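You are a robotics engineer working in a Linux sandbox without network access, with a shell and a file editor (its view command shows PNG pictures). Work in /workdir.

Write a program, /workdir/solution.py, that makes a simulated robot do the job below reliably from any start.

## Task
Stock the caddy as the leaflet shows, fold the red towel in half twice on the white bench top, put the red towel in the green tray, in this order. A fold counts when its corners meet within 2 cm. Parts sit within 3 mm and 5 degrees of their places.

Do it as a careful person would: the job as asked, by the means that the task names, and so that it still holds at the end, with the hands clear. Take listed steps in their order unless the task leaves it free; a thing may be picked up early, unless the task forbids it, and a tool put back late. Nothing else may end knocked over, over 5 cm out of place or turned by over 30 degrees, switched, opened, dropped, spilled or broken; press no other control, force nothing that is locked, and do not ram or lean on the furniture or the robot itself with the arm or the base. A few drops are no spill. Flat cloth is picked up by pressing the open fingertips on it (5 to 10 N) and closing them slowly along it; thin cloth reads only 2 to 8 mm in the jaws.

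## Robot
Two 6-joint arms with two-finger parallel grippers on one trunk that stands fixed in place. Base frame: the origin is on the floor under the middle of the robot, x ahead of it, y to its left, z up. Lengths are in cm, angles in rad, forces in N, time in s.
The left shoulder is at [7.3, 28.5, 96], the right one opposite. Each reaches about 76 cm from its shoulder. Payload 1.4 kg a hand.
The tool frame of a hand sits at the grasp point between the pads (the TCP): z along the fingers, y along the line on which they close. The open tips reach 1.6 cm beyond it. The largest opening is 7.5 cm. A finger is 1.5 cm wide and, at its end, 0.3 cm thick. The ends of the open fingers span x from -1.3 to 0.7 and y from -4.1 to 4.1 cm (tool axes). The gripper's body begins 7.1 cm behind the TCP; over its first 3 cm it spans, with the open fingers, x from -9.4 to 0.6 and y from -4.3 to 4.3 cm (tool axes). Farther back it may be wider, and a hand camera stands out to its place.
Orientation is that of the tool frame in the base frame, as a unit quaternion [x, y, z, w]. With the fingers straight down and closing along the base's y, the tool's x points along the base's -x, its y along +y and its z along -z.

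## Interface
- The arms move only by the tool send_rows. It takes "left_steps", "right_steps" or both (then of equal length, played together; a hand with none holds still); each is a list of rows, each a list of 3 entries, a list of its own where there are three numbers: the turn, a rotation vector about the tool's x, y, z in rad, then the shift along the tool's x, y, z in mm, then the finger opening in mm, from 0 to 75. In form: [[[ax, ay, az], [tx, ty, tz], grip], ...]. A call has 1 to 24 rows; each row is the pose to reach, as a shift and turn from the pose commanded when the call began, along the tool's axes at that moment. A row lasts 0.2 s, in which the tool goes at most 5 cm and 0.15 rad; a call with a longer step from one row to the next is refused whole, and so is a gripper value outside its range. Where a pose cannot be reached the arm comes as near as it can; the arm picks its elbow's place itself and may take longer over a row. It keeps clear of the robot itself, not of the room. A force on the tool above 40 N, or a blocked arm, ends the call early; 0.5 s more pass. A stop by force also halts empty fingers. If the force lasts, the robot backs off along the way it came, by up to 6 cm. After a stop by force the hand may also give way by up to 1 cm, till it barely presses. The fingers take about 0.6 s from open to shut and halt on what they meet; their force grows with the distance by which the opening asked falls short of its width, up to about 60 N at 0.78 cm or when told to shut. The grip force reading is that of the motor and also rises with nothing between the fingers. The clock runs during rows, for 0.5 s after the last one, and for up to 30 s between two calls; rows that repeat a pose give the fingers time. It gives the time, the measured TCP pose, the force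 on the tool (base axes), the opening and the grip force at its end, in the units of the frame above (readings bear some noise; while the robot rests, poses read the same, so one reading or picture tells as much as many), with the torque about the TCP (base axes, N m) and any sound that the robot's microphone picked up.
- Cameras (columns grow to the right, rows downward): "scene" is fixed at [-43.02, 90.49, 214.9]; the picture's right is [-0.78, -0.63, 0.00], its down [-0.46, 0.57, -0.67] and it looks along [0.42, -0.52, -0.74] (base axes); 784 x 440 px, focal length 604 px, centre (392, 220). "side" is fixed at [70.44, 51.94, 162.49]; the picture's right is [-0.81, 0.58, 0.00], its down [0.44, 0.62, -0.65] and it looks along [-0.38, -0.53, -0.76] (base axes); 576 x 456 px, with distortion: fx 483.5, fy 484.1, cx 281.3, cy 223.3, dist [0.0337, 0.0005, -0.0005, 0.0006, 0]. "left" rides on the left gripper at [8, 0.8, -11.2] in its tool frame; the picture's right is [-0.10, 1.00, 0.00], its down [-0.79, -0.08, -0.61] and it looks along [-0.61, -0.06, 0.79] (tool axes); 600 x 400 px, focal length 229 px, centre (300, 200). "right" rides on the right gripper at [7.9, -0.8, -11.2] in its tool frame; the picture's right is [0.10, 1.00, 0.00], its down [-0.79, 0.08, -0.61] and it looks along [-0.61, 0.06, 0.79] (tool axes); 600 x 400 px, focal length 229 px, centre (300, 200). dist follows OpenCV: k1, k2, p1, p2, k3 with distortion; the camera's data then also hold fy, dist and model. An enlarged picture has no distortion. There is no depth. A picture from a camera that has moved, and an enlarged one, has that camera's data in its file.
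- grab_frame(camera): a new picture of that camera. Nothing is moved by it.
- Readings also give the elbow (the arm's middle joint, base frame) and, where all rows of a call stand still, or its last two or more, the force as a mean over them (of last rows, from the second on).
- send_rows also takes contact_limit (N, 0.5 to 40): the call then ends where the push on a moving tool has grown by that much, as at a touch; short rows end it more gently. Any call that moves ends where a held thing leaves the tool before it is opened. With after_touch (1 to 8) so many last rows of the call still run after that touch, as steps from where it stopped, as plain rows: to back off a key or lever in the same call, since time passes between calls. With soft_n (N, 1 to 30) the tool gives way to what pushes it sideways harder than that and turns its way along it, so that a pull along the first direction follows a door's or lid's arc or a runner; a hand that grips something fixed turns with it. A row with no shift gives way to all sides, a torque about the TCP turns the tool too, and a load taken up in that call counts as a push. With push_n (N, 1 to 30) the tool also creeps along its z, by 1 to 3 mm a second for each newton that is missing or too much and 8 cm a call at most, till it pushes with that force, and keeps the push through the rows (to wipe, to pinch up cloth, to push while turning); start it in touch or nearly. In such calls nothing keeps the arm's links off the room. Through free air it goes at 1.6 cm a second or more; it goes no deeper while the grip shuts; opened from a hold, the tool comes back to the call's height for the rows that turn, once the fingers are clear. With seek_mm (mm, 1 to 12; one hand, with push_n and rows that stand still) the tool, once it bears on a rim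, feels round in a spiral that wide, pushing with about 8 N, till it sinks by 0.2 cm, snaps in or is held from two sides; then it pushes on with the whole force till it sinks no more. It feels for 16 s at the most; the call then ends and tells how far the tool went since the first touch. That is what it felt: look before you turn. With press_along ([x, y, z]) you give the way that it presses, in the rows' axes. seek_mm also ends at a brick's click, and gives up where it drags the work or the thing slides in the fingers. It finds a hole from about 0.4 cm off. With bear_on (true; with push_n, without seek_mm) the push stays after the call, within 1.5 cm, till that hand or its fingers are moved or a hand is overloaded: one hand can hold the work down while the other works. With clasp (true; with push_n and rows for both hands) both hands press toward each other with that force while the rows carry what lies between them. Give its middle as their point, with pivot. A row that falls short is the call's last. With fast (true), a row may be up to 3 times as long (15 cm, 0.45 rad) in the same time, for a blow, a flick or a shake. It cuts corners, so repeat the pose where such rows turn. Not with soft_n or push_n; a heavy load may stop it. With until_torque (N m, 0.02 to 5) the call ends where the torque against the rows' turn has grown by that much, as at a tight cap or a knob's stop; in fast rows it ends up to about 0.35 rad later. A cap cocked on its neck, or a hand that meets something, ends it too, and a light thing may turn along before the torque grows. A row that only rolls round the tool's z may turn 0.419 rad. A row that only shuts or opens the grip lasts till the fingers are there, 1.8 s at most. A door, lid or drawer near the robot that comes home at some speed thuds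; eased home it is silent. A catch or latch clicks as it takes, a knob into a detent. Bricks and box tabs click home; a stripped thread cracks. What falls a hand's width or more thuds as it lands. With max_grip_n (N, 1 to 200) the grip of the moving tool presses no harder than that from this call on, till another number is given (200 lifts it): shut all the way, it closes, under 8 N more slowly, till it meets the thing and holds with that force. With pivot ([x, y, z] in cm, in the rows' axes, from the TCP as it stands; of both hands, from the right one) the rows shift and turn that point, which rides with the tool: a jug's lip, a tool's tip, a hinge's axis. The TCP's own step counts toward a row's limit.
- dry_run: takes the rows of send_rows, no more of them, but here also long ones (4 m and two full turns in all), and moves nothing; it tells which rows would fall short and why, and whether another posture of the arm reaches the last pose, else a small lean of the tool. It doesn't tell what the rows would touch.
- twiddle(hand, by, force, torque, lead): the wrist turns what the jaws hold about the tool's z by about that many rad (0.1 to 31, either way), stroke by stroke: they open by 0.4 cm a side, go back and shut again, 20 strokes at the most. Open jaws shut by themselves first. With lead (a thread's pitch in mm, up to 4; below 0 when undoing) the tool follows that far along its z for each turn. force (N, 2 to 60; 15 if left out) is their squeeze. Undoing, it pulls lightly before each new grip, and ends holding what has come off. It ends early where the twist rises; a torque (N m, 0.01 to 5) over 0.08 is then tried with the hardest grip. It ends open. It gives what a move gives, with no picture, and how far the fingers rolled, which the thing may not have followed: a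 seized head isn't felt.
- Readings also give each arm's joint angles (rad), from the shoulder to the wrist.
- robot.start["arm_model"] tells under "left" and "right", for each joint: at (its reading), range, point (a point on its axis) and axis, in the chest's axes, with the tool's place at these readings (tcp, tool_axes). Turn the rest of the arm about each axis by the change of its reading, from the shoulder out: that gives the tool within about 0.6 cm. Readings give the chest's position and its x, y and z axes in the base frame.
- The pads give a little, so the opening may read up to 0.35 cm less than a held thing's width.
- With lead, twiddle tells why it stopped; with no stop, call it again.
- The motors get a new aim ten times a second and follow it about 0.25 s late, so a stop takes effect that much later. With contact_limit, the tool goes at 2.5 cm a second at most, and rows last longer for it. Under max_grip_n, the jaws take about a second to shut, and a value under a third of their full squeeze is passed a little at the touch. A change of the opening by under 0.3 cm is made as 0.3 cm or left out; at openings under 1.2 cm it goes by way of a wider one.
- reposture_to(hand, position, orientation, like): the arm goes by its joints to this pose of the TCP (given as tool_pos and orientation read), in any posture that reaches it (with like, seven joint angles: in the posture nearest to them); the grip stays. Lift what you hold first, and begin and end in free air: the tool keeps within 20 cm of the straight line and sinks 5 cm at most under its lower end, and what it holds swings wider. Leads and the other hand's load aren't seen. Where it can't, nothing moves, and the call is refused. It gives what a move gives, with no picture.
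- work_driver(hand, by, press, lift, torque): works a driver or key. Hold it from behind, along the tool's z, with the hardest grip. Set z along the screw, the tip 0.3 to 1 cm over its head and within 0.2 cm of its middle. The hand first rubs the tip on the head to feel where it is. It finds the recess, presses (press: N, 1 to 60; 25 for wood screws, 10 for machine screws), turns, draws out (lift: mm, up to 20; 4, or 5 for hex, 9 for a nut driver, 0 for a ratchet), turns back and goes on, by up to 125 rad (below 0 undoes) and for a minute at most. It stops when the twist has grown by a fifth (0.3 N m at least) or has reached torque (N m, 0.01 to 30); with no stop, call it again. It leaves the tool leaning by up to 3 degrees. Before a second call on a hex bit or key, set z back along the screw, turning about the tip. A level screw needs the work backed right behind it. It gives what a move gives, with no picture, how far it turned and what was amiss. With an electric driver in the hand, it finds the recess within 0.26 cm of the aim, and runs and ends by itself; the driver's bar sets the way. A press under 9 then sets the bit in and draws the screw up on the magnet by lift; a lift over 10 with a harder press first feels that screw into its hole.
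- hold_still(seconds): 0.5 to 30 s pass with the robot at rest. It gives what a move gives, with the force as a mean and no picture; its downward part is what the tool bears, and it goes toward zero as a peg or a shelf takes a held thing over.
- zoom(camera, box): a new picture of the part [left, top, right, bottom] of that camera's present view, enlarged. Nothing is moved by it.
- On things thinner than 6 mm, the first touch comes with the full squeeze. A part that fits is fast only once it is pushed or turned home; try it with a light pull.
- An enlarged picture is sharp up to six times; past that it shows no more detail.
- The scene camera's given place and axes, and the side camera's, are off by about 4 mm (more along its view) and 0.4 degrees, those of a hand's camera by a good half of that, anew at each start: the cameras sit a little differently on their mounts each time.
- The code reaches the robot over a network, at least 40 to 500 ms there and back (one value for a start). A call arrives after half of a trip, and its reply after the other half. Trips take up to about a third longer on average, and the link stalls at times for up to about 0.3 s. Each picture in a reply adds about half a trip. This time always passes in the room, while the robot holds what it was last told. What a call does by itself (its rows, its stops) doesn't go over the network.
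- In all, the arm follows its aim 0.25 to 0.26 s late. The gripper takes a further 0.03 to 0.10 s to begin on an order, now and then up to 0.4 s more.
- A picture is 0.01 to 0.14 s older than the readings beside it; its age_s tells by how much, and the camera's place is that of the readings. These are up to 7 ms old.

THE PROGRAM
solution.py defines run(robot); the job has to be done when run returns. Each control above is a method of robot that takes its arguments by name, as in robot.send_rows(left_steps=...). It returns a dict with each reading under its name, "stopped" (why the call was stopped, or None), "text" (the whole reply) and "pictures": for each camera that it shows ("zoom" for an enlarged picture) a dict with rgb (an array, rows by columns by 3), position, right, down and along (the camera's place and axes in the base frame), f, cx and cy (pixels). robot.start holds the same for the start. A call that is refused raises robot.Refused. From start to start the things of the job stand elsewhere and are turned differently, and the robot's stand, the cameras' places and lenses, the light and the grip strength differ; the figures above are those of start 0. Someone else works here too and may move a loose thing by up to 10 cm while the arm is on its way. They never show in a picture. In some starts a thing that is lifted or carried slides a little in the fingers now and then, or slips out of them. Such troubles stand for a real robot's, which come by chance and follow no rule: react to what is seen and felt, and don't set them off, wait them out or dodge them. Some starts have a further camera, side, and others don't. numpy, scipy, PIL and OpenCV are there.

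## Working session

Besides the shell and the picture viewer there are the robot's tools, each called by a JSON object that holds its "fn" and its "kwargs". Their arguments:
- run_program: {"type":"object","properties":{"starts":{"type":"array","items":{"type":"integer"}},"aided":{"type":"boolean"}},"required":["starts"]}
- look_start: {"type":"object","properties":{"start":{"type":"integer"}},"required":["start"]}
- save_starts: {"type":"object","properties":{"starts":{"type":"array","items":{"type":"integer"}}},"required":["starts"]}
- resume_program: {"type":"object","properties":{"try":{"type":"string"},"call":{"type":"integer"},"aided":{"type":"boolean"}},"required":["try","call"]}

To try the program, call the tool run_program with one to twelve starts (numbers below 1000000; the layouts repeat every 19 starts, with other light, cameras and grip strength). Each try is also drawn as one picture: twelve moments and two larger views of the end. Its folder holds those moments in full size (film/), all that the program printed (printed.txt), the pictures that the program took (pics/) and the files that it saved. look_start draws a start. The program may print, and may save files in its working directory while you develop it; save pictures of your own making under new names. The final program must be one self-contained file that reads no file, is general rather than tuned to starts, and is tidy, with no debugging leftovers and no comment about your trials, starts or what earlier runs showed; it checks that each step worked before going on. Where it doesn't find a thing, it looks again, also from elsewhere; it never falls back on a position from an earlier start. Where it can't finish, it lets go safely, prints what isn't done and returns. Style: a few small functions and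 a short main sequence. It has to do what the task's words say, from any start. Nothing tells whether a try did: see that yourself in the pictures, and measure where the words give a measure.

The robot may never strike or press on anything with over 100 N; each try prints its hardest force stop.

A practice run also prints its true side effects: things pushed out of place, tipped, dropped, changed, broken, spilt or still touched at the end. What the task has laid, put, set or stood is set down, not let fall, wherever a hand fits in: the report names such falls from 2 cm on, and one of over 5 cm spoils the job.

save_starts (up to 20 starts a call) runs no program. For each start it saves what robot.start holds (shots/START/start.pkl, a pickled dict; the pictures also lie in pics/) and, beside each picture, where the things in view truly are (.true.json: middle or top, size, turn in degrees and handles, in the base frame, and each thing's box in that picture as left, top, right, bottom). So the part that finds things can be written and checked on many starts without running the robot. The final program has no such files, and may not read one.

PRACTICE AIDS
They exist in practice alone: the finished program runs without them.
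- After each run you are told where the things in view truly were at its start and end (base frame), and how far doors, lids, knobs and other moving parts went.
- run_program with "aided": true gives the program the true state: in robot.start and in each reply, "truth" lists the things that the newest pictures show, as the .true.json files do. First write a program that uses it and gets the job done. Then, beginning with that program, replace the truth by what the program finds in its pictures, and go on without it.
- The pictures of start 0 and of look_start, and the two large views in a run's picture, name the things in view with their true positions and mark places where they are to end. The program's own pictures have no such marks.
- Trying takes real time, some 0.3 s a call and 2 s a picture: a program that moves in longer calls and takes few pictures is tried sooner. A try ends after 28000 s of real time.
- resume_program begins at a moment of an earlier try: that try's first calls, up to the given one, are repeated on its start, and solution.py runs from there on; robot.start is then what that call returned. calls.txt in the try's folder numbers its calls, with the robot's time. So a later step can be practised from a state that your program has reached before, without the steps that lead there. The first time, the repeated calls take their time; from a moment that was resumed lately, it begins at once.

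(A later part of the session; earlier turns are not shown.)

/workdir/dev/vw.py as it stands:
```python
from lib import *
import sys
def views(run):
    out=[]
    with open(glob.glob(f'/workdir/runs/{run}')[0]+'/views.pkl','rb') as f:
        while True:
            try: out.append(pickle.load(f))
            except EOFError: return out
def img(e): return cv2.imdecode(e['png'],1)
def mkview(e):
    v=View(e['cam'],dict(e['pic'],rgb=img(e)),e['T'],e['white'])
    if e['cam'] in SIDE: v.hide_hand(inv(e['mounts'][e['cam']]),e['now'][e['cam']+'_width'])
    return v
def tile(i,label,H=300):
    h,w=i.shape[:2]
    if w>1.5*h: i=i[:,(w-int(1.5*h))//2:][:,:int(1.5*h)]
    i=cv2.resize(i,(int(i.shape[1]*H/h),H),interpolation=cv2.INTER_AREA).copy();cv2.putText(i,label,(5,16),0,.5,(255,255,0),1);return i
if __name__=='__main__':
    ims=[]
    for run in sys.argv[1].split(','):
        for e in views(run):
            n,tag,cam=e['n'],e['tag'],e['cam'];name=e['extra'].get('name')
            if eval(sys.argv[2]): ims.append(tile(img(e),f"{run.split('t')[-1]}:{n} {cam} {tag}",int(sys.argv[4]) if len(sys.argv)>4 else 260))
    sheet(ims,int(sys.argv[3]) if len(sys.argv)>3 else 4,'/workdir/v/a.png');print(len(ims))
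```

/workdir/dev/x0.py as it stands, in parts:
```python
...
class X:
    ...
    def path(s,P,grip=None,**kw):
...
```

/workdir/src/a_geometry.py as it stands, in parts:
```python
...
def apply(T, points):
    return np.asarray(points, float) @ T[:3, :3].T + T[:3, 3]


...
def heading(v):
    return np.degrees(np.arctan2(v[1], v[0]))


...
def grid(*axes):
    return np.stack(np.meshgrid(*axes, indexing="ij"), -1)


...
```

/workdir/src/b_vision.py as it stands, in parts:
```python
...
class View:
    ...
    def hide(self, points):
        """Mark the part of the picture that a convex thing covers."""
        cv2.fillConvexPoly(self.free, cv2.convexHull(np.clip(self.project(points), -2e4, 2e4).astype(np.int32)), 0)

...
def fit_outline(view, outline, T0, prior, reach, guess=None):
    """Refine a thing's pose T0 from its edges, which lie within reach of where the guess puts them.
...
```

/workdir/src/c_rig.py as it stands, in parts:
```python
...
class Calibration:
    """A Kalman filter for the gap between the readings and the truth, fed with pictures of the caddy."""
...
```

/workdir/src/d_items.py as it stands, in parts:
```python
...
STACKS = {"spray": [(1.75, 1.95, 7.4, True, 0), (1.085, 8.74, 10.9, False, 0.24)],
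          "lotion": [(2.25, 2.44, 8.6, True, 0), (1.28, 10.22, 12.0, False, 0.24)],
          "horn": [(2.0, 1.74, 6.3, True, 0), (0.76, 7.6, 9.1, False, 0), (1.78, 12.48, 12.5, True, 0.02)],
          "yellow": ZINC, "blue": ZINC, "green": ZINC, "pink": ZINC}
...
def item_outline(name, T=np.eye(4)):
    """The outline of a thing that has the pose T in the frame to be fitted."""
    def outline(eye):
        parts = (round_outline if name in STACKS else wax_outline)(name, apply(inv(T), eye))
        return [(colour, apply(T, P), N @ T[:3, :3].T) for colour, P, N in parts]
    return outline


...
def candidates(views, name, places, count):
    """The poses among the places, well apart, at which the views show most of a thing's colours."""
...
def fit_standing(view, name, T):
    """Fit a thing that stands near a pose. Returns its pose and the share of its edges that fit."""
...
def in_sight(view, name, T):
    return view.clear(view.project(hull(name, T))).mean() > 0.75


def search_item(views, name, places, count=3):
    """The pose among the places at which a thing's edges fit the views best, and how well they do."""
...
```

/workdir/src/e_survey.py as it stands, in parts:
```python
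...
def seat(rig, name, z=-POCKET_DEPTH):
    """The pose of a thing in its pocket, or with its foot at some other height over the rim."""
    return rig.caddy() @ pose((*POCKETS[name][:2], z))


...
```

```bash
cd /workdir/runs; for s in 0 7 15 1 13 9; do echo "=== $s $(grep layout 006_start$s/log.txt | cut -d' ' -f6-13)"; sed -n '/\] start w/,$p' 006_start$s/log.txt | grep -v "over[234] \|over left\|dry\| near w\|above\|stretch\|pinch left\|pinch right\|pinched left" | sed 's/^\[[0-9]* [0-9]* p/[/; s/, /,/g; s/\],\[/ | /g' | cut -c1-170; done
```

```text
=== 0 {'in0': 1.4, 'p1': 'diag', 'f2': 'F1', 't': 'T3'}
[51] start w 7.49 7.49 [[35.4,3.0,74.3 | 50.2,2.0,74.3 | 61.0,-5.4,77.5 | 36.0,-15.7,74.3]] 0.35 79.5 tips
[52] STOP stopped in row 3 (left hand): the held thing left the tool; the commanded pose is now the measured one
[54] over right w 0.42 3.99 [[28.0,12.4,79.2 | 44.8,4.6,74.4 | 60.7,-5.4,77.7 | 35.8,-13.6,74.3]] 0.42 81.8 tips [29.2 11.1 79.2]
[55] pinched right w 0.42 0.3 [[28.0,12.4,79.2 | 44.8,4.6,74.4 | 61.0,-8.0,77.5 | 36.2,-13.9,77.2]] 0.41 81.9 tips [29.2 11.1 79.2] [ 36.7 -13.2  76. ]
[57] hang1 w 0.42 0.3 [[33.9,16.8,105.0 | 35.6,19.0,82.3 | 37.0,-19.6,76.9 | 34.1,-22.5,106.2]] 0.11 108.2 tips [ 35.   15.5 105.3] [ 34.9 -21.9 105. ]
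[58] laid1 w 0.42 0.27 [[26.0,16.9,75.0 | 52.7,20.2,75.1 | 53.9,-21.6,74.3 | 26.4,-22.7,76.4]] 0.88 77.0 tips [27.  15.7 74.8] [ 26.8 -22.4  75. ]
[61] flat1 w 7.49 7.49 [[23.2,17.3,74.6 | 51.9,19.8,75.1 | 53.3,-22.0,74.3 | 24.6,-22.8,74.4]] 0.95 75.2 tips
[65] lift2 w 0.42 0.34 [[23.5,17.4,77.7 | 50.9,19.8,75.1 | 53.4,-21.9,74.3 | 26.0,-22.4,76.2]] 0.9 78.1 tips [24.5 16.1 76.4] [ 26.4 -22.   76.1]
[67] hang2 w 0.38 0.34 [[22.6,17.0,105.2 | 28.6,19.3,83.0 | 30.0,-21.3,78.8 | 25.8,-22.5,104.9]] 0.15 107.3 tips [ 24.2  15.3 104.7] [ 26.4 -22.2 105. ]
[71] half w 0.38 0.34 [[41.2,16.8,87.2 | 37.3,17.1,75.0 | 29.8,-21.4,74.3 | 41.7,-22.6,86.0]] 0.56 88.8 tips [42.6 15.4 86.3] [ 42.3 -22.2  86. ]
[78] fold1 held w 0.38 0.34 [[38.6,18.1,76.1 | 38.9,18.4,74.5 | 29.6,-21.1,74.3 | 30.7,-20.1,74.9]] 0.52 77.7 tips [40.  16.4 75.2] [ 31.2 -19.7  74.9]
[81] fold1 w 7.49 7.49 [[39.3,18.0,76.6 | 38.9,18.4,74.5 | 28.8,-20.4,74.3 | 29.4,-19.2,75.4]] 0.53 77.7 tips
[81] F1 2.2 1.7
[84] lift3 w 0.76 7.49 [[38.4,16.1,78.9 | 39.4,18.8,74.7 | 29.4,-20.1,74.3 | 30.0,-18.8,75.4]] 0.5 78.9 tips [44.8 14.2 75.7]
[88] fold2 held w 0.72 7.49 [[29.7,-19.0,77.4 | 40.7,-10.3,77.8 | 29.6,-19.2,74.3 | 30.1,-18.0,75.4]] 0.24 79.4 tips [ 36.7 -20.4  76.2]
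[91] fold2 w 7.49 7.49 [[30.0,-23.4,74.3 | 40.8,-9.6,77.4 | 29.9,-19.0,74.3 | 30.3,-17.7,75.4]] 0.27 79.0 tips
[91] F2 17.8
[93] pinch4 w 1.06 7.49 [[29.5,-22.6,76.1 | 41.2,-11.6,76.7 | 29.5,-18.8,74.3 | 32.1,-16.3,77.4]] 0.26 79.7 tips [ 35.  -14.4  76.5]
[96] lift4 w 1.03 7.49 [[34.0,-14.9,100.8 | 45.0,-8.5,94.4 | 42.8,-15.4,74.5 | 38.3,-12.8,101.2]] 0.14 102.6 tips [ 40.9 -10.9  98.9]
[98] tray held w 0.99 7.49 [[52.3,24.9,74.7 | 41.7,33.1,78.9 | 46.7,32.8,74.7 | 48.7,25.5,77.5]] 0.18 80.8 tips [45.3 28.2 76.7]
[101] end w 7.49 7.49 [[52.0,25.2,74.7 | 40.3,32.5,80.0 | 46.5,34.4,74.7 | 47.0,23.1,74.7]] 0.21 80.5 tips
[101] END 14.8 tray [40.55 33.24]
=== 7 {'in0': 1.8, 'p1': 'diag', 'f2': 'F4', 't': 'T5'}
[121] start w 7.5 7.5 [[25.8,10.1,74.3 | 39.9,13.4,74.3 | 52.2,10.9,76.9 | 33.0,-8.0,74.3]] 0.35 79.5 tips
[124] over right w 0.51 4.07 [[28.3,19.4,80.5 | 39.3,13.7,74.4 | 52.2,10.9,77.0 | 33.0,-8.2,74.3]] 0.37 82.0 tips [29.2 18.8 79.2]
[125] pinched right w 0.51 0.32 [[28.3,19.5,80.5 | 39.3,13.7,74.4 | 52.8,9.2,77.2 | 32.0,-7.9,75.9]] 0.36 82.0 tips [29.2 18.8 79.2] [33.2 -6.6 76. ]
[127] hang1 w 0.51 0.32 [[33.7,25.8,106.2 | 34.4,28.8,84.0 | 37.8,-10.6,79.9 | 33.7,-13.2,104.9]] 0.14 107.9 tips [ 34.8  24.9 105.2] [ 35.1 -12.3 105.2]
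[128] laid1 w 0.51 0.32 [[25.8,25.8,76.2 | 51.1,30.0,74.8 | 53.0,-11.4,74.3 | 24.8,-13.4,75.4]] 0.87 77.0 tips [26.5 25.4 74.8] [ 25.9 -12.4  75.3]
[131] flat1 w 7.5 7.5 [[23.5,26.4,74.4 | 50.8,29.9,74.8 | 53.4,-11.6,74.3 | 24.4,-14.2,74.3]] 0.96 76.4 tips
[135] lift2 w 0.42 0.34 [[23.0,25.4,78.3 | 49.3,29.8,74.8 | 52.6,-11.8,74.3 | 24.4,-13.3,76.2]] 0.88 78.6 tips [24.6 24.4 76.4] [ 25.5 -12.2  76.2]
[137] hang2 w 0.42 0.34 [[21.5,25.9,105.7 | 27.5,28.9,85.1 | 27.8,-11.5,80.5 | 22.5,-12.7,104.6]] 0.17 108.2 tips [ 23.8  24.5 104.8] [ 23.8 -11.6 104.8]
[141] half w 0.42 0.34 [[40.7,25.9,87.8 | 34.6,28.0,74.3 | 34.0,-12.4,74.3 | 41.6,-13.3,86.3]] 0.5 89.3 tips [42.7 24.7 86.3] [ 42.9 -12.3  86.4]
[148] fold1 held w 0.42 0.34 [[34.0,28.0,76.6 | 34.2,28.3,74.3 | 34.7,-12.2,74.3 | 34.9,-11.6,75.1]] 0.48 78.1 tips [36.  26.6 75.1] [ 36.1 -10.5  75.2]
[151] fold1 w 7.49 7.47 [[34.1,28.3,76.7 | 33.6,28.0,74.3 | 33.8,-12.0,74.3 | 34.8,-12.3,75.2]] 0.5 77.0 tips
[151] F1 2.5 1.4
[154] lift3 w 0.65 7.47 [[33.3,27.5,78.0 | 32.7,27.2,75.9 | 33.9,-12.0,74.3 | 34.5,-11.8,75.3]] 0.47 79.4 tips [34.8 26.  76.1]
[158] fold2 held w 0.63 7.47 [[34.7,-8.7,77.7 | 34.4,-8.4,76.3 | 34.0,-11.5,74.2 | 34.5,-11.4,74.8]] 0.21 79.5 tips [ 36.1 -10.3  76.2]
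[161] fold2 w 7.5 7.47 [[34.0,-10.4,78.0 | 33.4,-8.7,77.1 | 34.0,-11.4,74.3 | 34.5,-11.3,75.1]] 0.23 80.3 tips
[161] F2 3.9
[163] pinch4 w 1.41 7.47 [[35.8,-8.8,77.5 | 34.9,-7.7,78.6 | 36.1,-8.7,74.4 | 36.6,-9.1,75.7]] 0.18 80.6 tips [36.8 -9.  76.3]
[166] lift4 w 1.39 7.47 [[40.9,-0.9,100.6 | 39.9,0.4,101.4 | 41.4,-1.4,96.7 | 41.9,-1.4,99.1]] 0.11 104.5 tips [42.2 -1.1 99.5]
[168] tray held w 1.23 7.47 [[47.6,36.2,78.1 | 46.8,35.1,79.3 | 47.0,37.0,74.6 | 47.7,36.7,76.3]] 0.18 81.1 tips [47.9 37.3 76.6]
[171] end w 7.5 7.47 [[50.3,34.4,79.3 | 46.9,35.0,79.2 | 47.7,36.6,74.7 | 48.3,36.0,76.2]] 0.2 80.9 tips
[171] END 5.7 tray [39.96 42.82]
=== 15 {'in0': 1.8, 'p1': 'diag', 'f2': 'F4', 't': 'T4'}
[56] start w 7.49 7.46 [[43.8,9.7,74.3 | 58.1,5.4,74.5 | 67.0,-4.6,76.5 | 40.4,-9.0,74.3]] 0.36 79.6 tips
[59] over right w 0.49 3.96 [[35.8,18.4,80.9 | 51.6,8.2,75.0 | 67.0,-4.7,76.4 | 40.2,-9.0,74.3]] 0.45 81.0 tips [36.2 17.7 79.1]
[60] pinched right w 0.49 0.26 [[35.8,18.5,80.9 | 51.6,8.2,75.0 | 66.6,-6.2,76.6 | 39.8,-9.4,76.1]] 0.45 81.0 tips [36.2 17.7 79.1] [41.4 -8.4 75.8]
[62] hang1 w 0.49 0.26 [[41.1,16.5,106.6 | 42.2,20.3,81.7 | 43.2,-20.1,76.8 | 40.3,-22.7,105.3]] 0.1 107.5 tips [ 42.1  15.5 105.2] [ 41.8 -21.2 105.4]
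[63] laid1 w 0.49 0.26 [[35.0,16.0,76.6 | 60.2,21.7,74.7 | 63.2,-19.5,74.3 | 34.5,-22.5,74.9]] 0.87 77.3 tips [35.4 15.2 74.9] [ 36.2 -21.4  74.9]
[66] flat1 w 7.49 7.49 [[31.4,17.6,74.6 | 60.2,21.5,74.7 | 62.4,-20.3,74.5 | 33.8,-23.0,74.3]] 0.97 75.7 tips
[68] STOP stopped in row 5 (right hand): the held thing left the tool; the commanded pose is now the measured one
[70] lift2 w 0.53 0.36 [[32.3,16.9,79.9 | 59.3,21.5,74.8 | 62.2,-20.2,75.2 | 34.4,-22.3,79.1]] 0.89 79.9 tips [32.9 15.9 78.2] [ 35.5 -21.2  78.2]
[72] hang2 w 0.53 0.36 [[30.4,16.7,106.2 | 34.7,19.2,80.3 | 33.0,-21.8,78.4 | 29.8,-22.5,105.6]] 0.16 106.3 tips [ 31.3  15.5 104.6] [ 31.2 -21.3 104.8]
[76] half w 0.53 0.36 [[49.0,16.4,88.3 | 41.5,17.4,74.4 | 35.5,-21.5,74.3 | 47.9,-22.8,87.1]] 0.59 88.3 tips [49.7 15.6 86.4] [ 49.2 -21.7  86.2]
[83] fold1 held w 0.53 0.36 [[42.3,17.3,77.1 | 41.8,17.8,74.3 | 35.5,-21.5,74.3 | 35.9,-21.6,75.9]] 0.53 77.1 tips [42.9 16.3 75.2] [ 37.1 -20.5  75. ]
[86] fold1 w 7.49 7.49 [[42.1,17.9,76.6 | 41.8,17.8,74.3 | 34.6,-21.5,74.3 | 35.2,-21.1,75.4]] 0.53 76.6 tips
[86] F1 2.3 1.3
[89] lift3 w 0.49 7.49 [[42.0,18.6,78.3 | 42.5,19.4,74.4 | 34.2,-20.2,74.3 | 34.8,-19.8,75.4]] 0.49 78.5 tips [43.  16.3 76. ]
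[93] fold2 held w 0.49 7.49 [[35.7,-17.5,77.9 | 32.0,-14.1,76.5 | 34.2,-20.2,74.2 | 34.9,-19.8,74.9]] 0.22 79.9 tips [ 37.1 -20.5  76.5]
[96] fold2 w 7.49 7.49 [[34.1,-21.9,78.1 | 31.7,-14.8,76.1 | 34.2,-20.2,74.3 | 35.1,-19.7,75.1]] 0.24 80.2 tips
[96] F2 7.8
[98] pinch4 w 1.35 7.49 [[32.8,-21.7,78.0 | 33.4,-12.5,76.9 | 33.1,-19.5,74.3 | 34.6,-18.1,75.4]] 0.2 81.6 tips [ 39.4 -11.5  76.6]
[101] lift4 w 1.32 7.49 [[40.0,-21.4,103.3 | 39.2,-12.9,101.0 | 39.7,-18.5,92.3 | 40.7,-18.0,100.4]] 0.13 105.9 tips [ 44.8 -11.9  99.5]
[103] tray held w 1.25 7.49 [[57.3,31.8,74.6 | 56.2,24.7,75.1 | 57.8,31.8,75.2 | 59.6,29.5,74.6]] 0.18 81.1 tips [51.6 28.7 76.8]
[106] end w 7.49 7.49 [[57.4,32.4,74.7 | 57.8,23.4,74.7 | 57.9,32.5,75.3 | 59.9,29.9,74.6]] 0.22 79.3 tips
[106] END 9.1 tray [49.92 33.62]
=== 1 {'in0': 1.8, 'p1': 'diag', 'f2': 'F2', 't': 'T3'}
[67] start w 7.5 7.5 [[28.6,15.3,74.3 | 42.4,19.7,74.3 | 54.3,18.2,77.5 | 37.2,-2.8,74.3]] 0.35 79.8 tips
[70] over right w 0.25 4.0 [[28.0,25.2,78.7 | 41.2,20.4,74.4 | 54.2,18.2,77.6 | 37.2,-2.8,74.3]] 0.39 81.9 tips [29.3 24.3 79.1]
[71] pinched right w 0.25 0.37 [[28.0,25.3,78.7 | 41.2,20.4,74.4 | 55.2,16.8,77.6 | 36.0,-2.3,75.5]] 0.39 81.9 tips [29.3 24.4 79.1] [37.3 -1.2 75.8]
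[73] hang1 w 0.25 0.37 [[33.4,30.5,104.6 | 35.8,34.4,84.5 | 37.5,-5.4,79.6 | 33.5,-8.2,104.8]] 0.16 108.5 tips [ 35.   30.7 105.3] [ 35.   -7.4 105.3]
[74] laid1 w 0.25 0.37 [[18.4,30.6,77.8 | 42.7,36.8,74.8 | 52.2,-3.5,74.3 | 23.8,-8.9,75.5]] 0.89 80.2 tips [19.6 30.2 77.7] [25.  -8.  75.4]
[77] flat1 w 7.47 7.47 [[17.1,30.3,74.2 | 42.7,36.8,74.8 | 52.2,-3.5,74.3 | 23.9,-9.6,74.3]] 0.95 76.5 tips
[77] Traceback (most recent call last):
  File "solution.py",line 1204,in run
    travel(rig,{'right':parked('right')});x_towel(rig,s,VAR(s))
                                          ~~~~~~~^^^^^^^^^^^^^^
  File "solution.py",line 1167,in x_towel
    hover(rig,G,op);report(rig,'over2',SIDE);ok=pinch(rig,G,op);report(rig,'lift2',('left','right'));w=40-2*iu-.2
    ~~~~~^^^^^^^^^^
  File "solution.py",line 1040,in hover
    rig.move({hand: [fingertips(hand,xy,lift,yaw)] for hand,(xy,yaw) in spots.items()},15)
                     ~~~~~~~~~~^^^^^^^^^^^^^^^^^^^^^
  File "solution.py",line 1027,in fingertips
    raise Failed(f"{tip.round()} is out of the {hand} hand's reach")
<run_path>.Failed: [19. 29. 80.] is out of the left hand's reach

=== 13 {'in0': 1.8, 'p1': 'diag', 'f2': 'F2', 't': 'T3'}
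[74] start w 7.5 7.5 [[34.5,17.6,74.3 | 47.5,12.0,74.4 | 55.2,0.2,77.5 | 27.7,-2.1,74.3]] 0.37 79.5 tips
[77] over right w 0.62 4.0 [[28.5,25.5,79.9 | 41.3,17.0,74.5 | 55.5,-0.0,77.1 | 27.7,-1.9,74.3]] 0.44 81.2 tips [29.2 24.6 79.4]
[78] pinched right w 0.61 0.3 [[28.5,25.5,79.9 | 41.3,17.0,74.5 | 55.3,-2.2,75.2 | 27.3,-2.5,76.2]] 0.45 81.2 tips [29.1 24.6 79.4] [29.1 -1.4 75.8]
[80] hang1 w 0.61 0.29 [[34.0,25.9,105.5 | 35.7,27.0,82.3 | 36.4,-8.8,76.9 | 33.5,-13.5,105.1]] 0.13 107.1 tips [ 34.9  24.8 105.2] [ 35.  -11.9 105.2]
[81] laid1 w 0.61 0.28 [[25.9,25.8,76.2 | 49.9,30.8,75.1 | 53.3,-10.9,74.3 | 24.0,-13.5,75.3]] 0.89 76.7 tips [26.3 25.  75.4] [ 25.5 -12.2  75.2]
[84] flat1 w 7.5 7.5 [[25.5,26.6,74.3 | 50.0,30.7,75.0 | 53.2,-11.0,74.3 | 24.4,-13.8,74.3]] 0.94 76.5 tips
[88] lift2 w 0.47 0.38 [[25.6,25.8,76.3 | 48.4,30.3,75.0 | 52.1,-11.2,74.3 | 23.9,-13.0,76.3]] 0.86 78.4 tips [26.4 24.8 76.4] [ 25.3 -11.9  76.3]
[90] hang2 w 0.47 0.37 [[22.8,26.0,104.4 | 25.0,29.5,86.0 | 27.1,-9.5,80.6 | 22.6,-12.9,104.3]] 0.17 107.2 tips [ 23.8  24.7 104.7] [ 23.9 -11.7 104.7]
[94] half w 0.47 0.37 [[42.1,25.7,86.2 | 41.4,26.4,74.5 | 33.6,-10.5,74.3 | 41.5,-13.4,86.1]] 0.46 88.2 tips [43.  24.9 86.2] [ 43.  -12.3  86.4]
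[101] fold1 held w 0.47 0.37 [[45.4,26.1,75.4 | 44.3,24.3,74.2 | 35.3,-8.7,74.3 | 34.9,-11.7,75.0]] 0.5 77.5 tips [46.3 25.4 75.4] [ 36.1 -10.5  75.2]
[104] fold1 w 7.5 7.5 [[45.1,26.8,75.6 | 44.1,24.4,74.2 | 35.1,-8.6,74.3 | 35.1,-11.5,74.3]] 0.52 77.7 tips
[104] F1 3.0 2.9
[107] lift3 w 0.83 7.5 [[44.7,26.0,75.8 | 44.0,24.3,74.5 | 35.5,-7.2,74.3 | 35.5,-9.8,74.3]] 0.48 78.5 tips [47.9 23.2 75.8]
[111] fold2 held w 0.83 7.5 [[35.2,-7.1,76.9 | 32.8,-1.4,75.6 | 35.5,-7.2,74.2 | 35.5,-9.9,74.3]] 0.23 79.3 tips [39.4 -9.9 76.3]
[114] fold2 w 7.5 7.5 [[34.2,-8.7,77.3 | 32.9,-0.9,75.4 | 35.7,-6.6,74.2 | 36.1,-9.0,74.3]] 0.25 78.6 tips
[114] F2 8.8
[116] pinch4 w 1.39 7.5 [[35.3,-8.4,80.2 | 37.3,-1.3,77.1 | 37.1,-6.6,74.3 | 37.3,-9.2,74.5]] 0.2 80.2 tips [40.3 -3.7 76.1]
[119] lift4 w 1.37 7.5 [[43.3,-3.3,106.4 | 42.5,-1.0,96.6 | 40.9,-0.3,78.3 | 44.3,-6.5,101.2]] 0.13 106.4 tips [46.6 -0.4 99.6]
[121] tray held w 1.31 7.5 [[52.5,35.9,76.1 | 42.8,32.8,75.3 | 33.7,38.0,74.7 | 49.9,36.8,75.2]] 0.21 80.8 tips [43.5 37.5 76.6]
[124] end w 7.5 7.5 [[52.5,35.9,76.1 | 42.8,32.7,75.3 | 33.7,38.1,74.7 | 49.9,36.8,75.3]] 0.23 80.6 tips
[124] END 19.0 tray [38.6  42.98]
=== 9 {'in0': 1.8, 'p1': 'diag', 'f2': 'F2', 't': 'T6'}
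[50] start w 7.5 7.49 [[45.6,7.4,74.3 | 60.2,6.3,74.3 | 71.4,-0.9,76.7 | 46.2,-11.4,74.3]] 0.34 79.5 tips
[53] over right w 0.63 3.99 [[36.0,15.7,81.8 | 51.6,11.3,74.4 | 65.7,-5.4,75.8 | 37.0,-2.0,74.3]] 0.4 82.2 tips [35.9 15.5 79.4]
[54] pinched right w 0.63 0.31 [[36.0,15.7,81.8 | 51.6,11.3,74.3 | 64.3,-7.3,75.2 | 36.9,-2.1,76.4]] 0.39 82.2 tips [35.9 15.5 79.5] [38.4 -1.9 75.6]
[56] hang1 w 0.63 0.29 [[41.7,25.0,107.6 | 46.8,27.9,82.2 | 45.1,-12.4,80.7 | 40.4,-13.2,106.0]] 0.15 108.4 tips [ 41.9  24.6 105.3] [ 41.9 -12.1 105.5]
[57] laid1 w 0.63 0.29 [[35.3,24.7,77.3 | 61.1,29.4,74.7 | 62.2,-12.4,74.3 | 34.5,-13.1,75.6]] 0.89 77.4 tips [35.1 24.6 74.8] [ 35.6 -11.9  74.7]
[60] flat1 w 7.5 7.5 [[32.2,26.7,75.7 | 61.1,29.4,74.7 | 62.0,-12.4,74.3 | 32.9,-13.2,74.6]] 0.96 75.7 tips
[64] lift2 w 0.43 0.35 [[32.6,26.9,78.1 | 59.9,29.5,74.8 | 61.3,-12.4,74.3 | 32.8,-12.4,76.7]] 0.92 78.1 tips [33.6 25.4 76.1] [ 33.9 -11.2  76.1]
[66] hang2 w 0.43 0.35 [[29.9,26.8,106.5 | 33.4,28.4,79.9 | 32.7,-12.9,79.1 | 29.5,-12.6,105.2]] 0.15 106.5 tips [ 31.2  25.1 104.9] [ 31.  -11.5 104.8]
[70] half w 0.43 0.35 [[48.6,25.8,88.2 | 38.8,27.2,74.3 | 37.9,-13.4,74.3 | 48.2,-13.6,86.8]] 0.59 88.2 tips [49.7 24.4 86.1] [ 49.5 -12.6  86.1]
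[77] fold1 held w 0.43 0.35 [[39.0,27.0,77.2 | 38.8,27.2,74.3 | 37.9,-13.4,74.3 | 37.8,-12.8,75.7]] 0.5 77.2 tips [40.1 25.5 75.1] [ 39.1 -11.7  75. ]
[80] fold1 w 7.46 7.5 [[38.7,27.2,77.0 | 38.7,27.4,74.3 | 36.8,-13.1,74.3 | 37.6,-13.2,75.3]] 0.51 77.0 tips
[80] F1 2.7 1.3
[83] lift3 w 0.71 7.5 [[38.5,24.9,78.7 | 39.3,28.0,74.4 | 36.9,-12.7,74.3 | 37.7,-12.2,75.2]] 0.49 79.1 tips [42.4 24.8 75.8]
[87] fold2 held w 0.7 7.5 [[37.7,-11.4,78.3 | 32.2,-9.1,77.6 | 37.0,-12.0,74.3 | 37.7,-11.6,75.0]] 0.24 79.3 tips [ 41.6 -11.8  76.2]
[90] fold2 w 7.5 7.5 [[38.1,-17.1,74.3 | 31.3,-13.9,74.4 | 36.9,-11.9,74.3 | 37.7,-11.5,75.0]] 0.29 78.2 tips
[90] F2 7.5
[92] pinch4 w 1.29 7.5 [[37.1,-14.7,76.0 | 33.5,-13.3,74.4 | 39.5,-12.0,74.3 | 40.2,-11.3,76.1]] 0.24 79.6 tips [40.4 -9.2 76.5]
[95] lift4 w 1.27 7.5 [[44.0,-7.7,103.5 | 41.9,-8.9,97.9 | 44.2,-8.5,93.9 | 46.1,-4.0,100.2]] 0.13 104.0 tips [46.5 -1.9 99.2]
[97] tray held w 1.2 7.5 [[64.3,36.1,79.7 | 61.2,35.2,74.7 | 61.5,41.7,74.7 | 60.2,36.6,76.9]] 0.2 80.2 tips [57.6 37.1 76.9]
[100] end w 7.5 7.5 [[64.0,36.4,79.2 | 61.7,36.5,74.7 | 61.6,42.7,74.7 | 60.1,35.2,76.4]] 0.21 79.4 tips
[100] END 8.1 tray [49.89 42.86]
```

```bash
cd /workdir/dev; python3 vw.py 006_start7 "n>=119 and cam in ('scene','side')" 5 240
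```

```text
24
```

View /workdir/v/a.png

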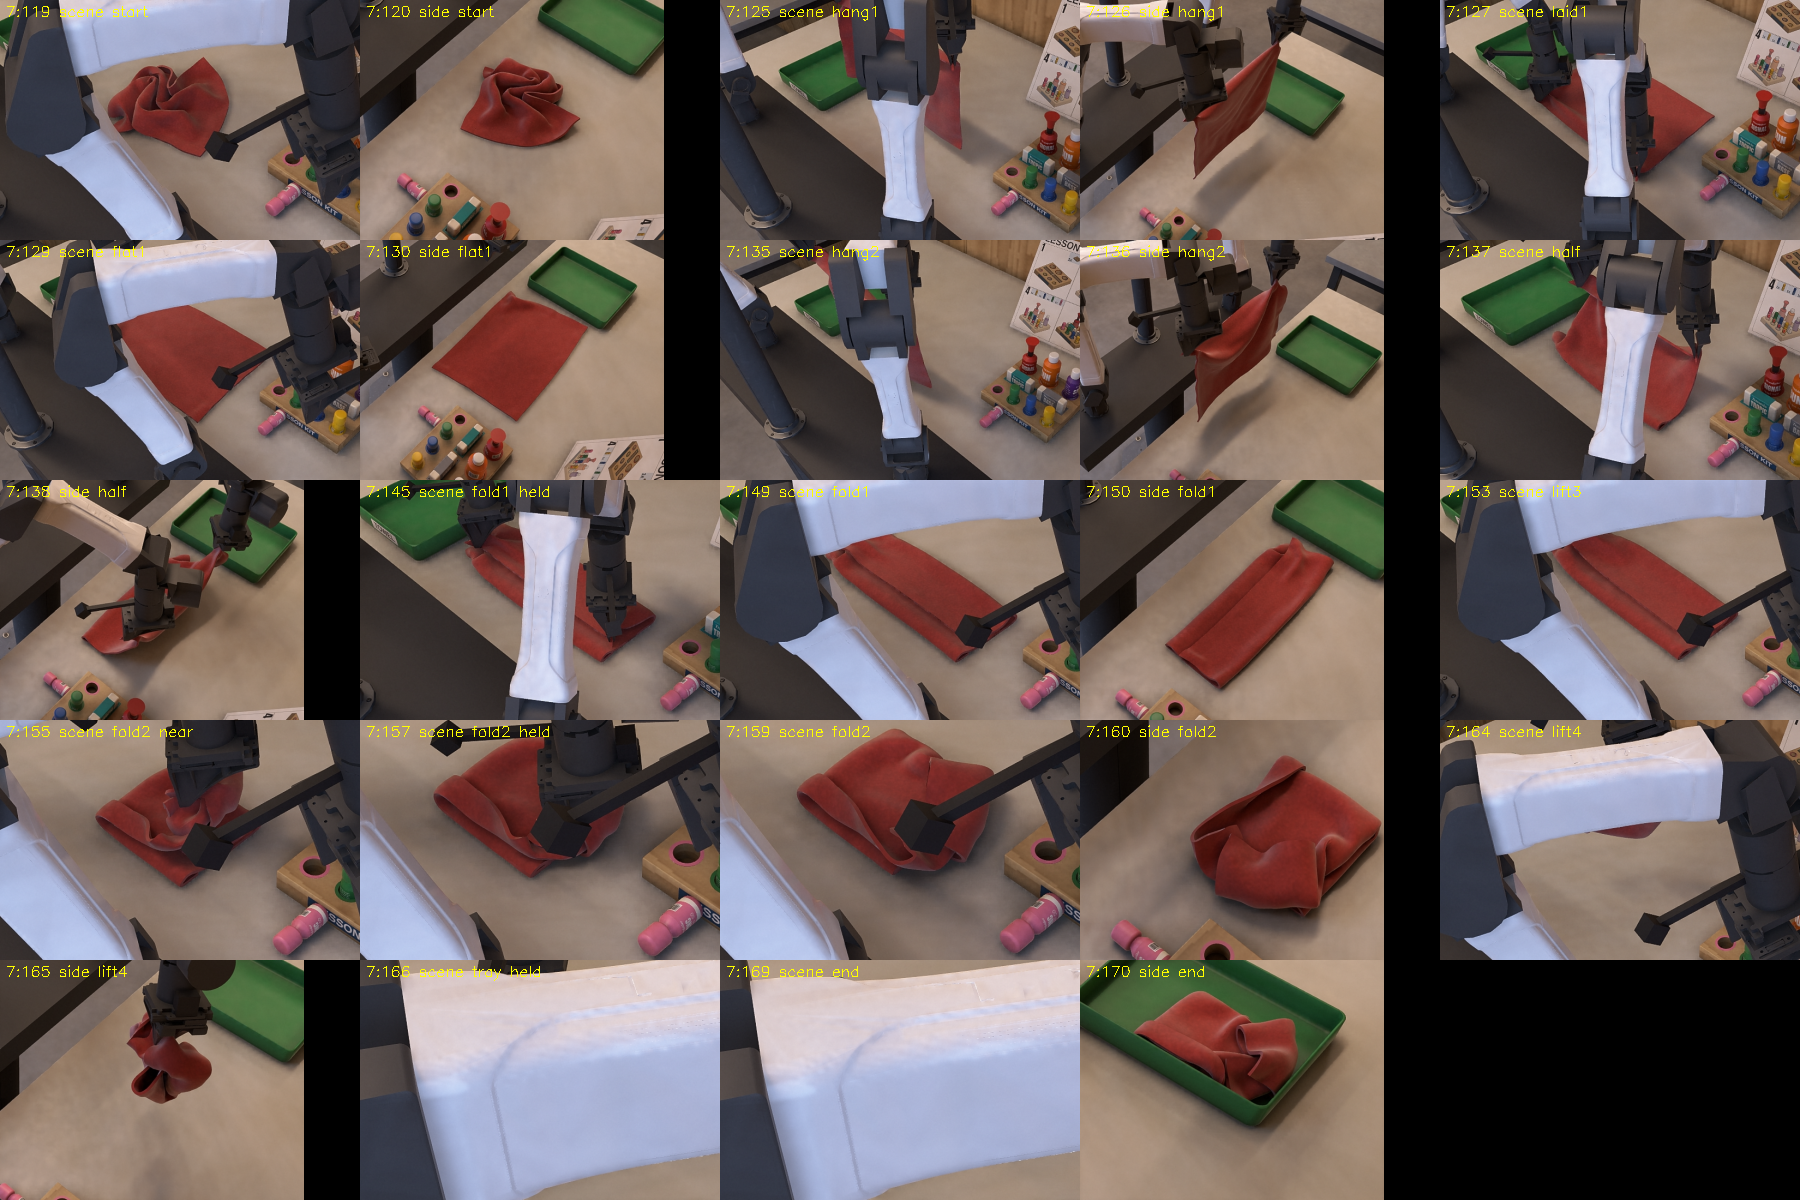

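```bash
cd /workdir/dev; python3 vw.py 006_start7,006_start9,006_start15,006_start13 "(tag in('hang1','hang2') and cam=='side') or (tag in('flat1','fold1') and cam=='left')" 4 340
```

```text
16
```

View /workdir/v/a.png

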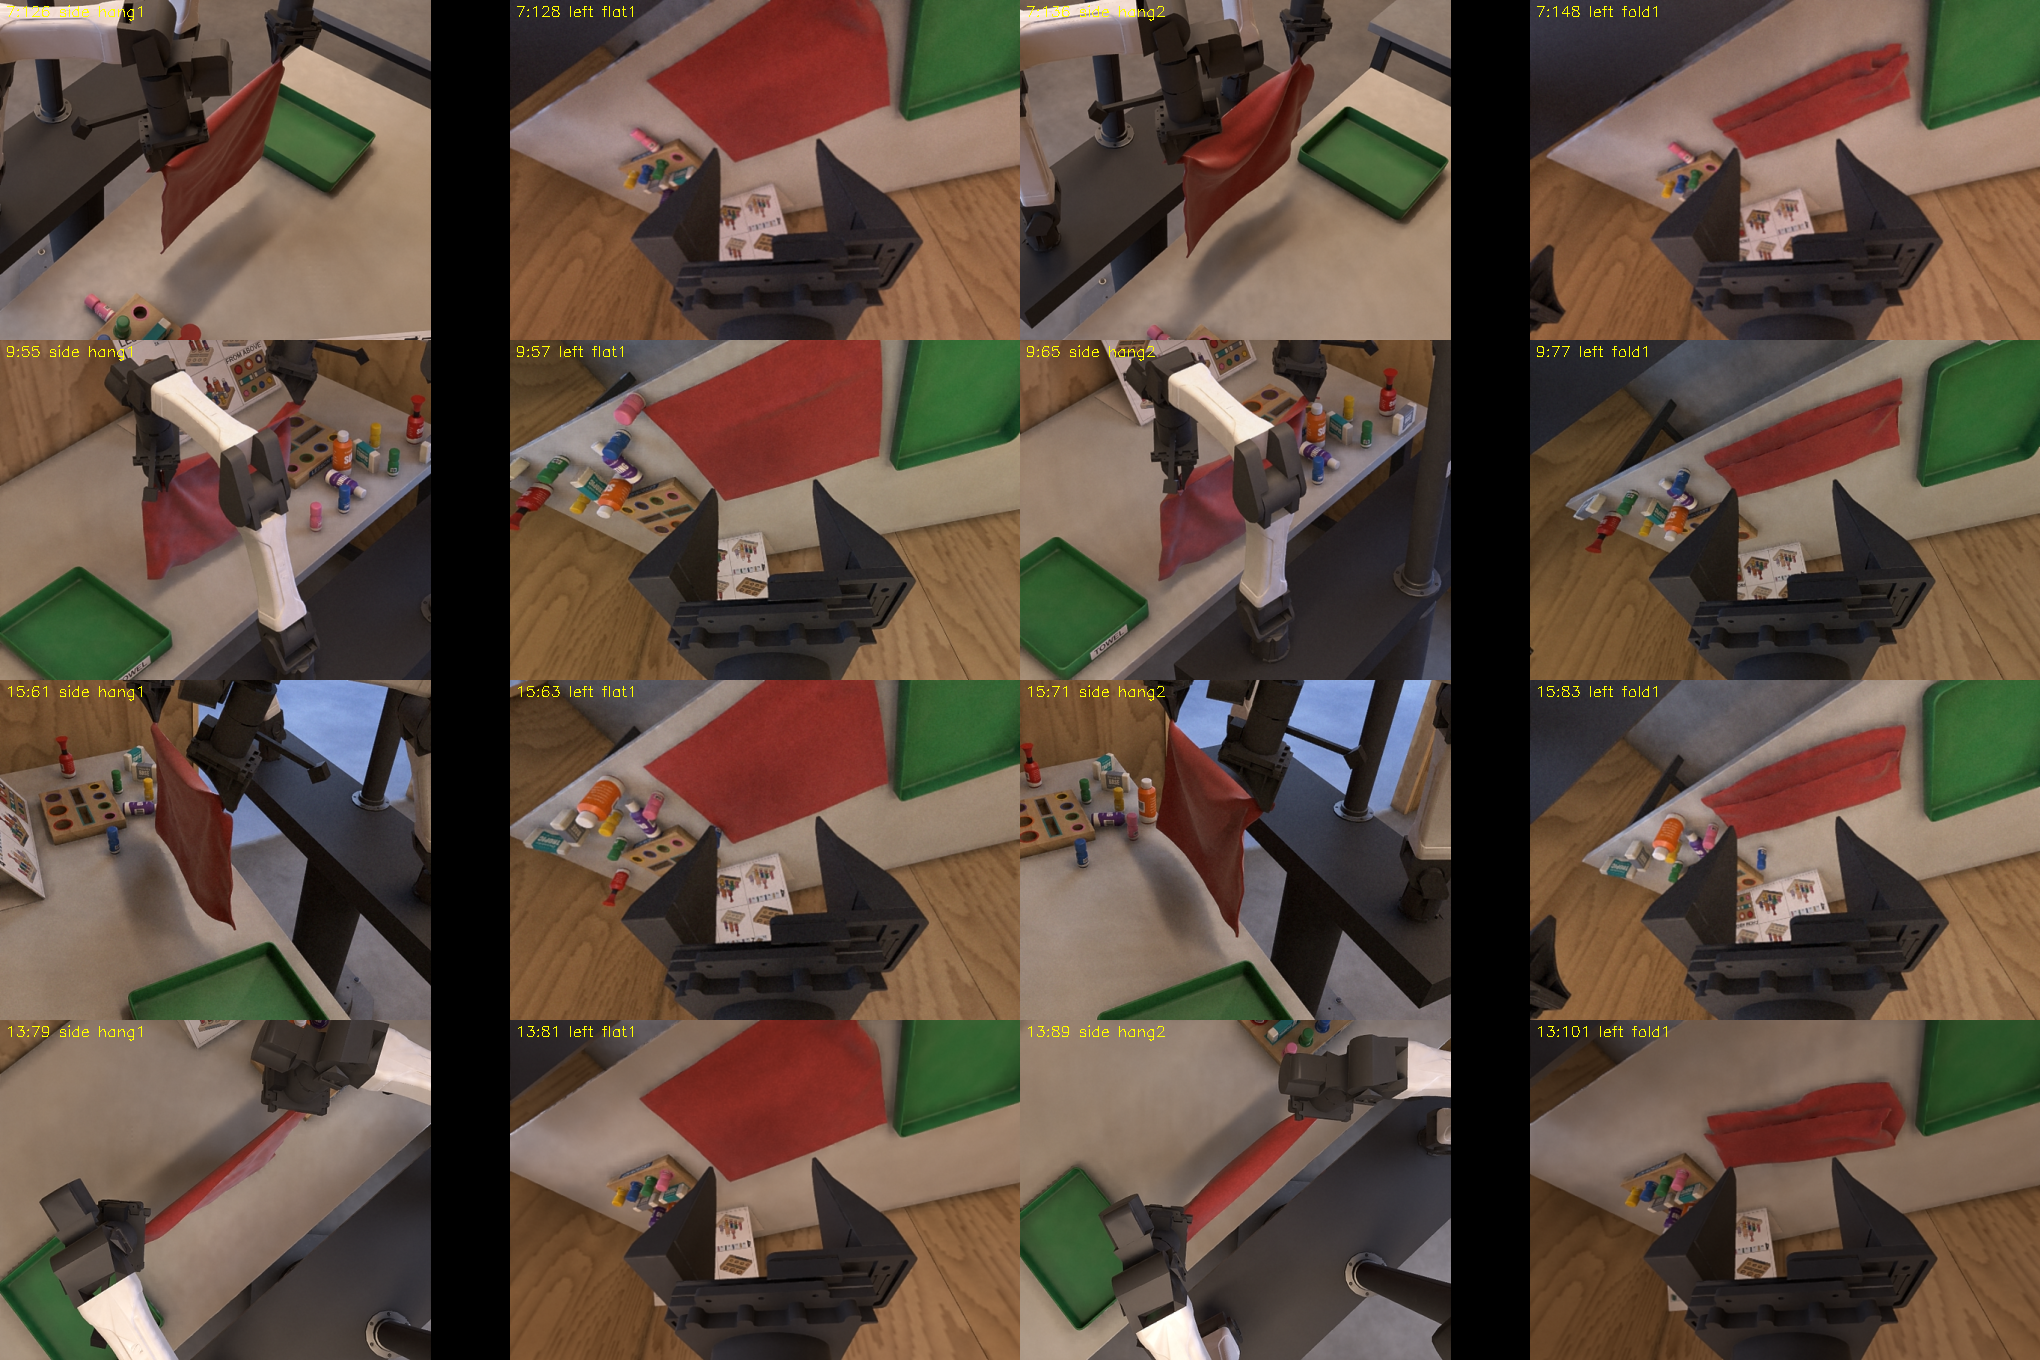

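```bash
cd /workdir/dev; cat > /tmp/a.py <<'E'
import sys;sys.path.insert(0,'/workdir/dev')
from vw import *
for s in [1,13,7,4,11]:
    for e in views(f'006_start{s}'):
        name=e['extra'].get('name')
        if e['tag']=='seated':
            c=Calibration(e['mounts']);c.errors=e['errors'];out=[]
            for dz in (0,2.2):
                v=mkview(e);T=seat(c,name,dz-2.2)
                if dz==0: v.hide(apply(T, grid([-2.5, 2.5], [-4.5, 4.5], [0]).reshape(-1, 3)))
                x,_,share=fit_outline(v,item_outline(name),T,np.diag(np.square([0.02,0.02,0.02,0.25,0.25,0.3])),0.5)
                v=mkview(e)
                x2,_,share2=fit_outline(v,item_outline(name),T,np.diag(np.square([0.02,0.02,0.02,0.25,0.25,0.3])),0.5)
                ev=(round_evidence if name in STACKS else wax_evidence)(v,name,T[None,:3,3],heading(T[:,0]))
                out+=[round(share,2),round(share2,2),x2[3:].round(2),np.round(ev,2).ravel(),'|']
            print(s,name,*out)
        if e['tag']=='take' and name in('grey','teal'):
            v=mkview(e);T=e['extra']['things'][name];axis=np.arange(-1.6,1.7,.4)
            P=T[:2,3]+grid(axis,axis).reshape(-1,2)
            print('   take',s,name,search_item([v],name,P)[1],[round(fit_standing(v,name,C)[1],2) for C in candidates([v],name,P,3)],round(fit_standing(v,name,T)[1],2),in_sight(v,name,T))
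E
python3 /tmp/a.py
```

```text
1 spray 1.0 0.81 [ 0.24 -0.14 -0.1 ] [0.57 1.  ] | 0.39 0.39 [ 0.01 -0.07  0.03] [0.68 1.  ] |
1 lotion 0.94 0.82 [-0.04 -0.06  0.14] [0.85 1.  ] | 0.51 0.51 [-0.03  0.05  0.11] [0.66 1.  ] |
1 horn 0.26 0.22 [ 0.07 -0.09 -0.03] [-0.21  1.  ] | 0.22 0.22 [-0.07  0.03 -0.1 ] [0.14 1.  ] |
   take 1 grey 0.07250496745109558 [0.03, 0.07] 0.22 True
   take 1 grey 0.8910666704177856 [0.89] 0.89 True
1 grey 0.97 0.83 [-0.15 -0.07  0.04] [0.61 1.  ] | 0.25 0.25 [-0.26  0.05 -0.08] [0.02 1.  ] |
   take 1 teal 0.6202247142791748 [0.62, 0.22, 0.05] 0.87 True
1 teal 1.0 0.79 [-0.01 -0.06 -0.01] [0.79 1.  ] | 0.55 0.55 [ 0.01 -0.    0.05] [0.15 1.  ] |
1 yellow 1.0 0.53 [-0.18 -0.07  0.09] [0.91 1.  ] | 0.34 0.34 [-0.2 -0.1 -0.1] [0.78 1.  ] |
1 blue 0.94 0.4 [-0.1   0.02 -0.01] [0.74 1.  ] | 0.25 0.25 [-0.07 -0.09 -0.13] [0.63 1.  ] |
1 green 0.95 0.53 [ 0.09 -0.04 -0.09] [0.75 1.  ] | 0.27 0.27 [ 0.06 -0.19 -0.13] [0.65 1.  ] |
1 pink 1.0 0.62 [-0.13 -0.25  0.16] [0.82 1.  ] | 0.37 0.37 [-0.09 -0.2  -0.25] [0.8 1. ] |
13 spray 0.95 0.77 [ 0.17 -0.02  0.08] [0.51 0.93] | 0.52 0.52 [-0.03 -0.05  0.03] [0.82 1.  ] |
13 lotion 0.93 0.83 [0.06 0.02 0.06] [0.41 1.  ] | 0.51 0.51 [-0.    0.03  0.02] [0.54 1.  ] |
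13 horn 0.89 0.64 [-0.1  -0.21  0.19] [0.77 1.  ] | 0.4 0.4 [-0.07  0.09  0.06] [0.75 1.  ] |
   take 13 grey 0.9629629850387573 [0.96, 0.35, 0.24] 0.96 True
13 grey 0.97 0.89 [-0.05  0.13 -0.01] [0.68 1.  ] | 0.53 0.53 [-0.01  0.18 -0.33] [0.11 1.  ] |
   take 13 teal 0.34555020928382874 [0.35, 0.16, 0.16] 0.81 True
   take 13 teal 0.36557260155677795 [0.37, 0.26, 0.17] 0.79 True
   take 13 teal 0.537132978439331 [0.54, 0.15, 0.25] 0.81 True
13 teal 0.83 0.71 [0.05 0.09 0.11] [0.   0.78] | 0.41 0.41 [-0.03  0.    0.07] [0. 1.] |
13 yellow 1.0 0.49 [-0.17 -0.07  0.19] [0.86 1.  ] | 0.34 0.34 [-0.13 -0.07 -0.1 ] [0.76 1.  ] |
13 blue 1.0 0.42 [-0.05 -0.03 -0.03] [0.8 1. ] | 0.24 0.24 [-0.11 -0.19 -0.22] [0.67 1.  ] |
13 green 1.0 0.47 [-0.01  0.02 -0.09] [0.81 1.  ] | 0.22 0.22 [-0.02 -0.18 -0.15] [0.69 1.  ] |
13 pink 1.0 0.53 [-0.13 -0.31  0.18] [0.79 1.  ] | 0.25 0.25 [-0.14 -0.26 -0.16] [0.71 1.  ] |
7 spray 1.0 0.74 [ 0.12  0.05 -0.08] [0.89 1.  ] | 0.53 0.53 [ 0.01  0.05 -0.08] [0.86 1.  ] |
7 lotion 1.0 1.0 [-0.07  0.    0.02] [0. 0.] | 0.39 0.39 [-0.06  0.02  0.14] [0.18 0.2 ] |
7 horn 0.92 0.65 [-0.07 -0.26  0.17] [0.55 1.  ] | 0.3 0.3 [0.05 0.12 0.13] [0.51 1.  ] |
   take 7 grey 0.7964820265769958 [0.8, 0.13, 0.09] 0.8 True
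7 grey 0.97 0.82 [ 0.02 -0.1   0.06] [0.26 1.  ] | 0.49 0.49 [-0.02  0.02 -0.16] [0.04 1.  ] |
   take 7 teal 0.8611111044883728 [0.86, 0.14, 0.09] 0.86 True
7 teal 1.0 0.81 [ 0.03 -0.01  0.04] [0.69 1.  ] | 0.6 0.6 [ 0.06  0.03 -0.14] [0.45 1.  ] |
7 yellow 1.0 0.6 [ 0.03 -0.04  0.08] [0.9 1. ] | 0.35 0.35 [-0.02 -0.07 -0.09] [0.9 1. ] |
7 blue 1.0 0.5 [0.01 0.04 0.01] [0.79 1.  ] | 0.14 0.14 [ 0.05 -0.01 -0.03] [0.86 1.  ] |
7 green 0.96 0.64 [-0.06 -0.2   0.07] [0.76 1.  ] | 0.24 0.24 [ 0.05 -0.09 -0.08] [0.85 1.  ] |
4 spray 0.94 0.82 [-0.07  0.11  0.13] [0.46 0.47] | 0.52 0.52 [-0.01  0.13  0.1 ] [0.77 0.87] |
4 lotion 0.89 0.85 [-0.03  0.1   0.14] [0.15 0.27] | 0.57 0.57 [-0.02  0.04 -0.03] [0.49 0.6 ] |
4 horn 0.91 0.82 [-0.06 -0.04 -0.01] [0.36 0.4 ] | 0.29 0.29 [-0.01 -0.   -0.14] [0.62 0.8 ] |
   take 4 grey 0.3816858232021332 [0.38, 0.28, 0.12] 0.75 True
   take 4 grey 0.5151524543762207 [0.52, 0.17] 0.74 True
4 grey 1.0 0.89 [ 0.12 -0.06 -0.  ] [0.58 1.  ] | 0.5 0.5 [ 0.09  0.19 -0.26] [0.1 1. ] |
   take 4 teal 0.9537037014961243 [0.95, 0.16, 0.22] 0.95 True
4 teal 1.0 0.8 [ 0.17  0.01 -0.03] [0.61 1.  ] | 0.51 0.51 [ 0.16  0.07 -0.25] [0. 1.] |
4 yellow 1.0 0.48 [-0.36  0.12  0.26] [0.93 1.  ] | 0.17 0.17 [-0.2   0.07 -0.08] [0.75 1.  ] |
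4 blue 0.0 0.51 [-0.19  0.26  0.03] [0.82 1.  ] | 0.27 0.27 [-0.04 -0.14 -0.02] [0.7 1. ] |
11 spray 0.99 0.99 [ 0.06 -0.17  0.01] [0.24 0.27] | 0.57 0.57 [-0.03 -0.13 -0.07] [0.58 0.67] |
11 lotion 0.97 0.96 [0.05 0.15 0.08] [0.2  0.27] | 0.5 0.5 [ 0.04  0.08 -0.03] [0.49 0.6 ] |
11 horn 0.98 0.98 [0.09 0.29 0.06] [0. 0.] | 0.19 0.19 [ 0.06  0.07 -0.  ] [0. 0.] |
   take 11 grey 0.6880583763122559 [0.69, 0.15, 0.13] 0.69 True
11 grey 1.0 0.96 [ 0.08  0.06 -0.  ] [0.43 1.  ] | 0.55 0.55 [ 0.04  0.29 -0.23] [0. 1.] |
   take 11 teal 0.6111111044883728 [0.61, 0.11, 0.19] 0.65 True
11 teal 1.0 0.9 [0.17 0.07 0.02] [0.32 1.  ] | 0.52 0.52 [0.14 0.12 0.03] [0. 1.] |
11 yellow 1.0 0.64 [-0.26  0.06  0.27] [0.87 1.  ] | 0.33 0.33 [-0.04 -0.03 -0.08] [0.92 1.  ] |
11 blue 0.0 0.52 [-0.    0.03  0.02] [0.84 1.  ] | 0.25 0.25 [ 0.01  0.11 -0.14] [0.74 1.  ] |
```

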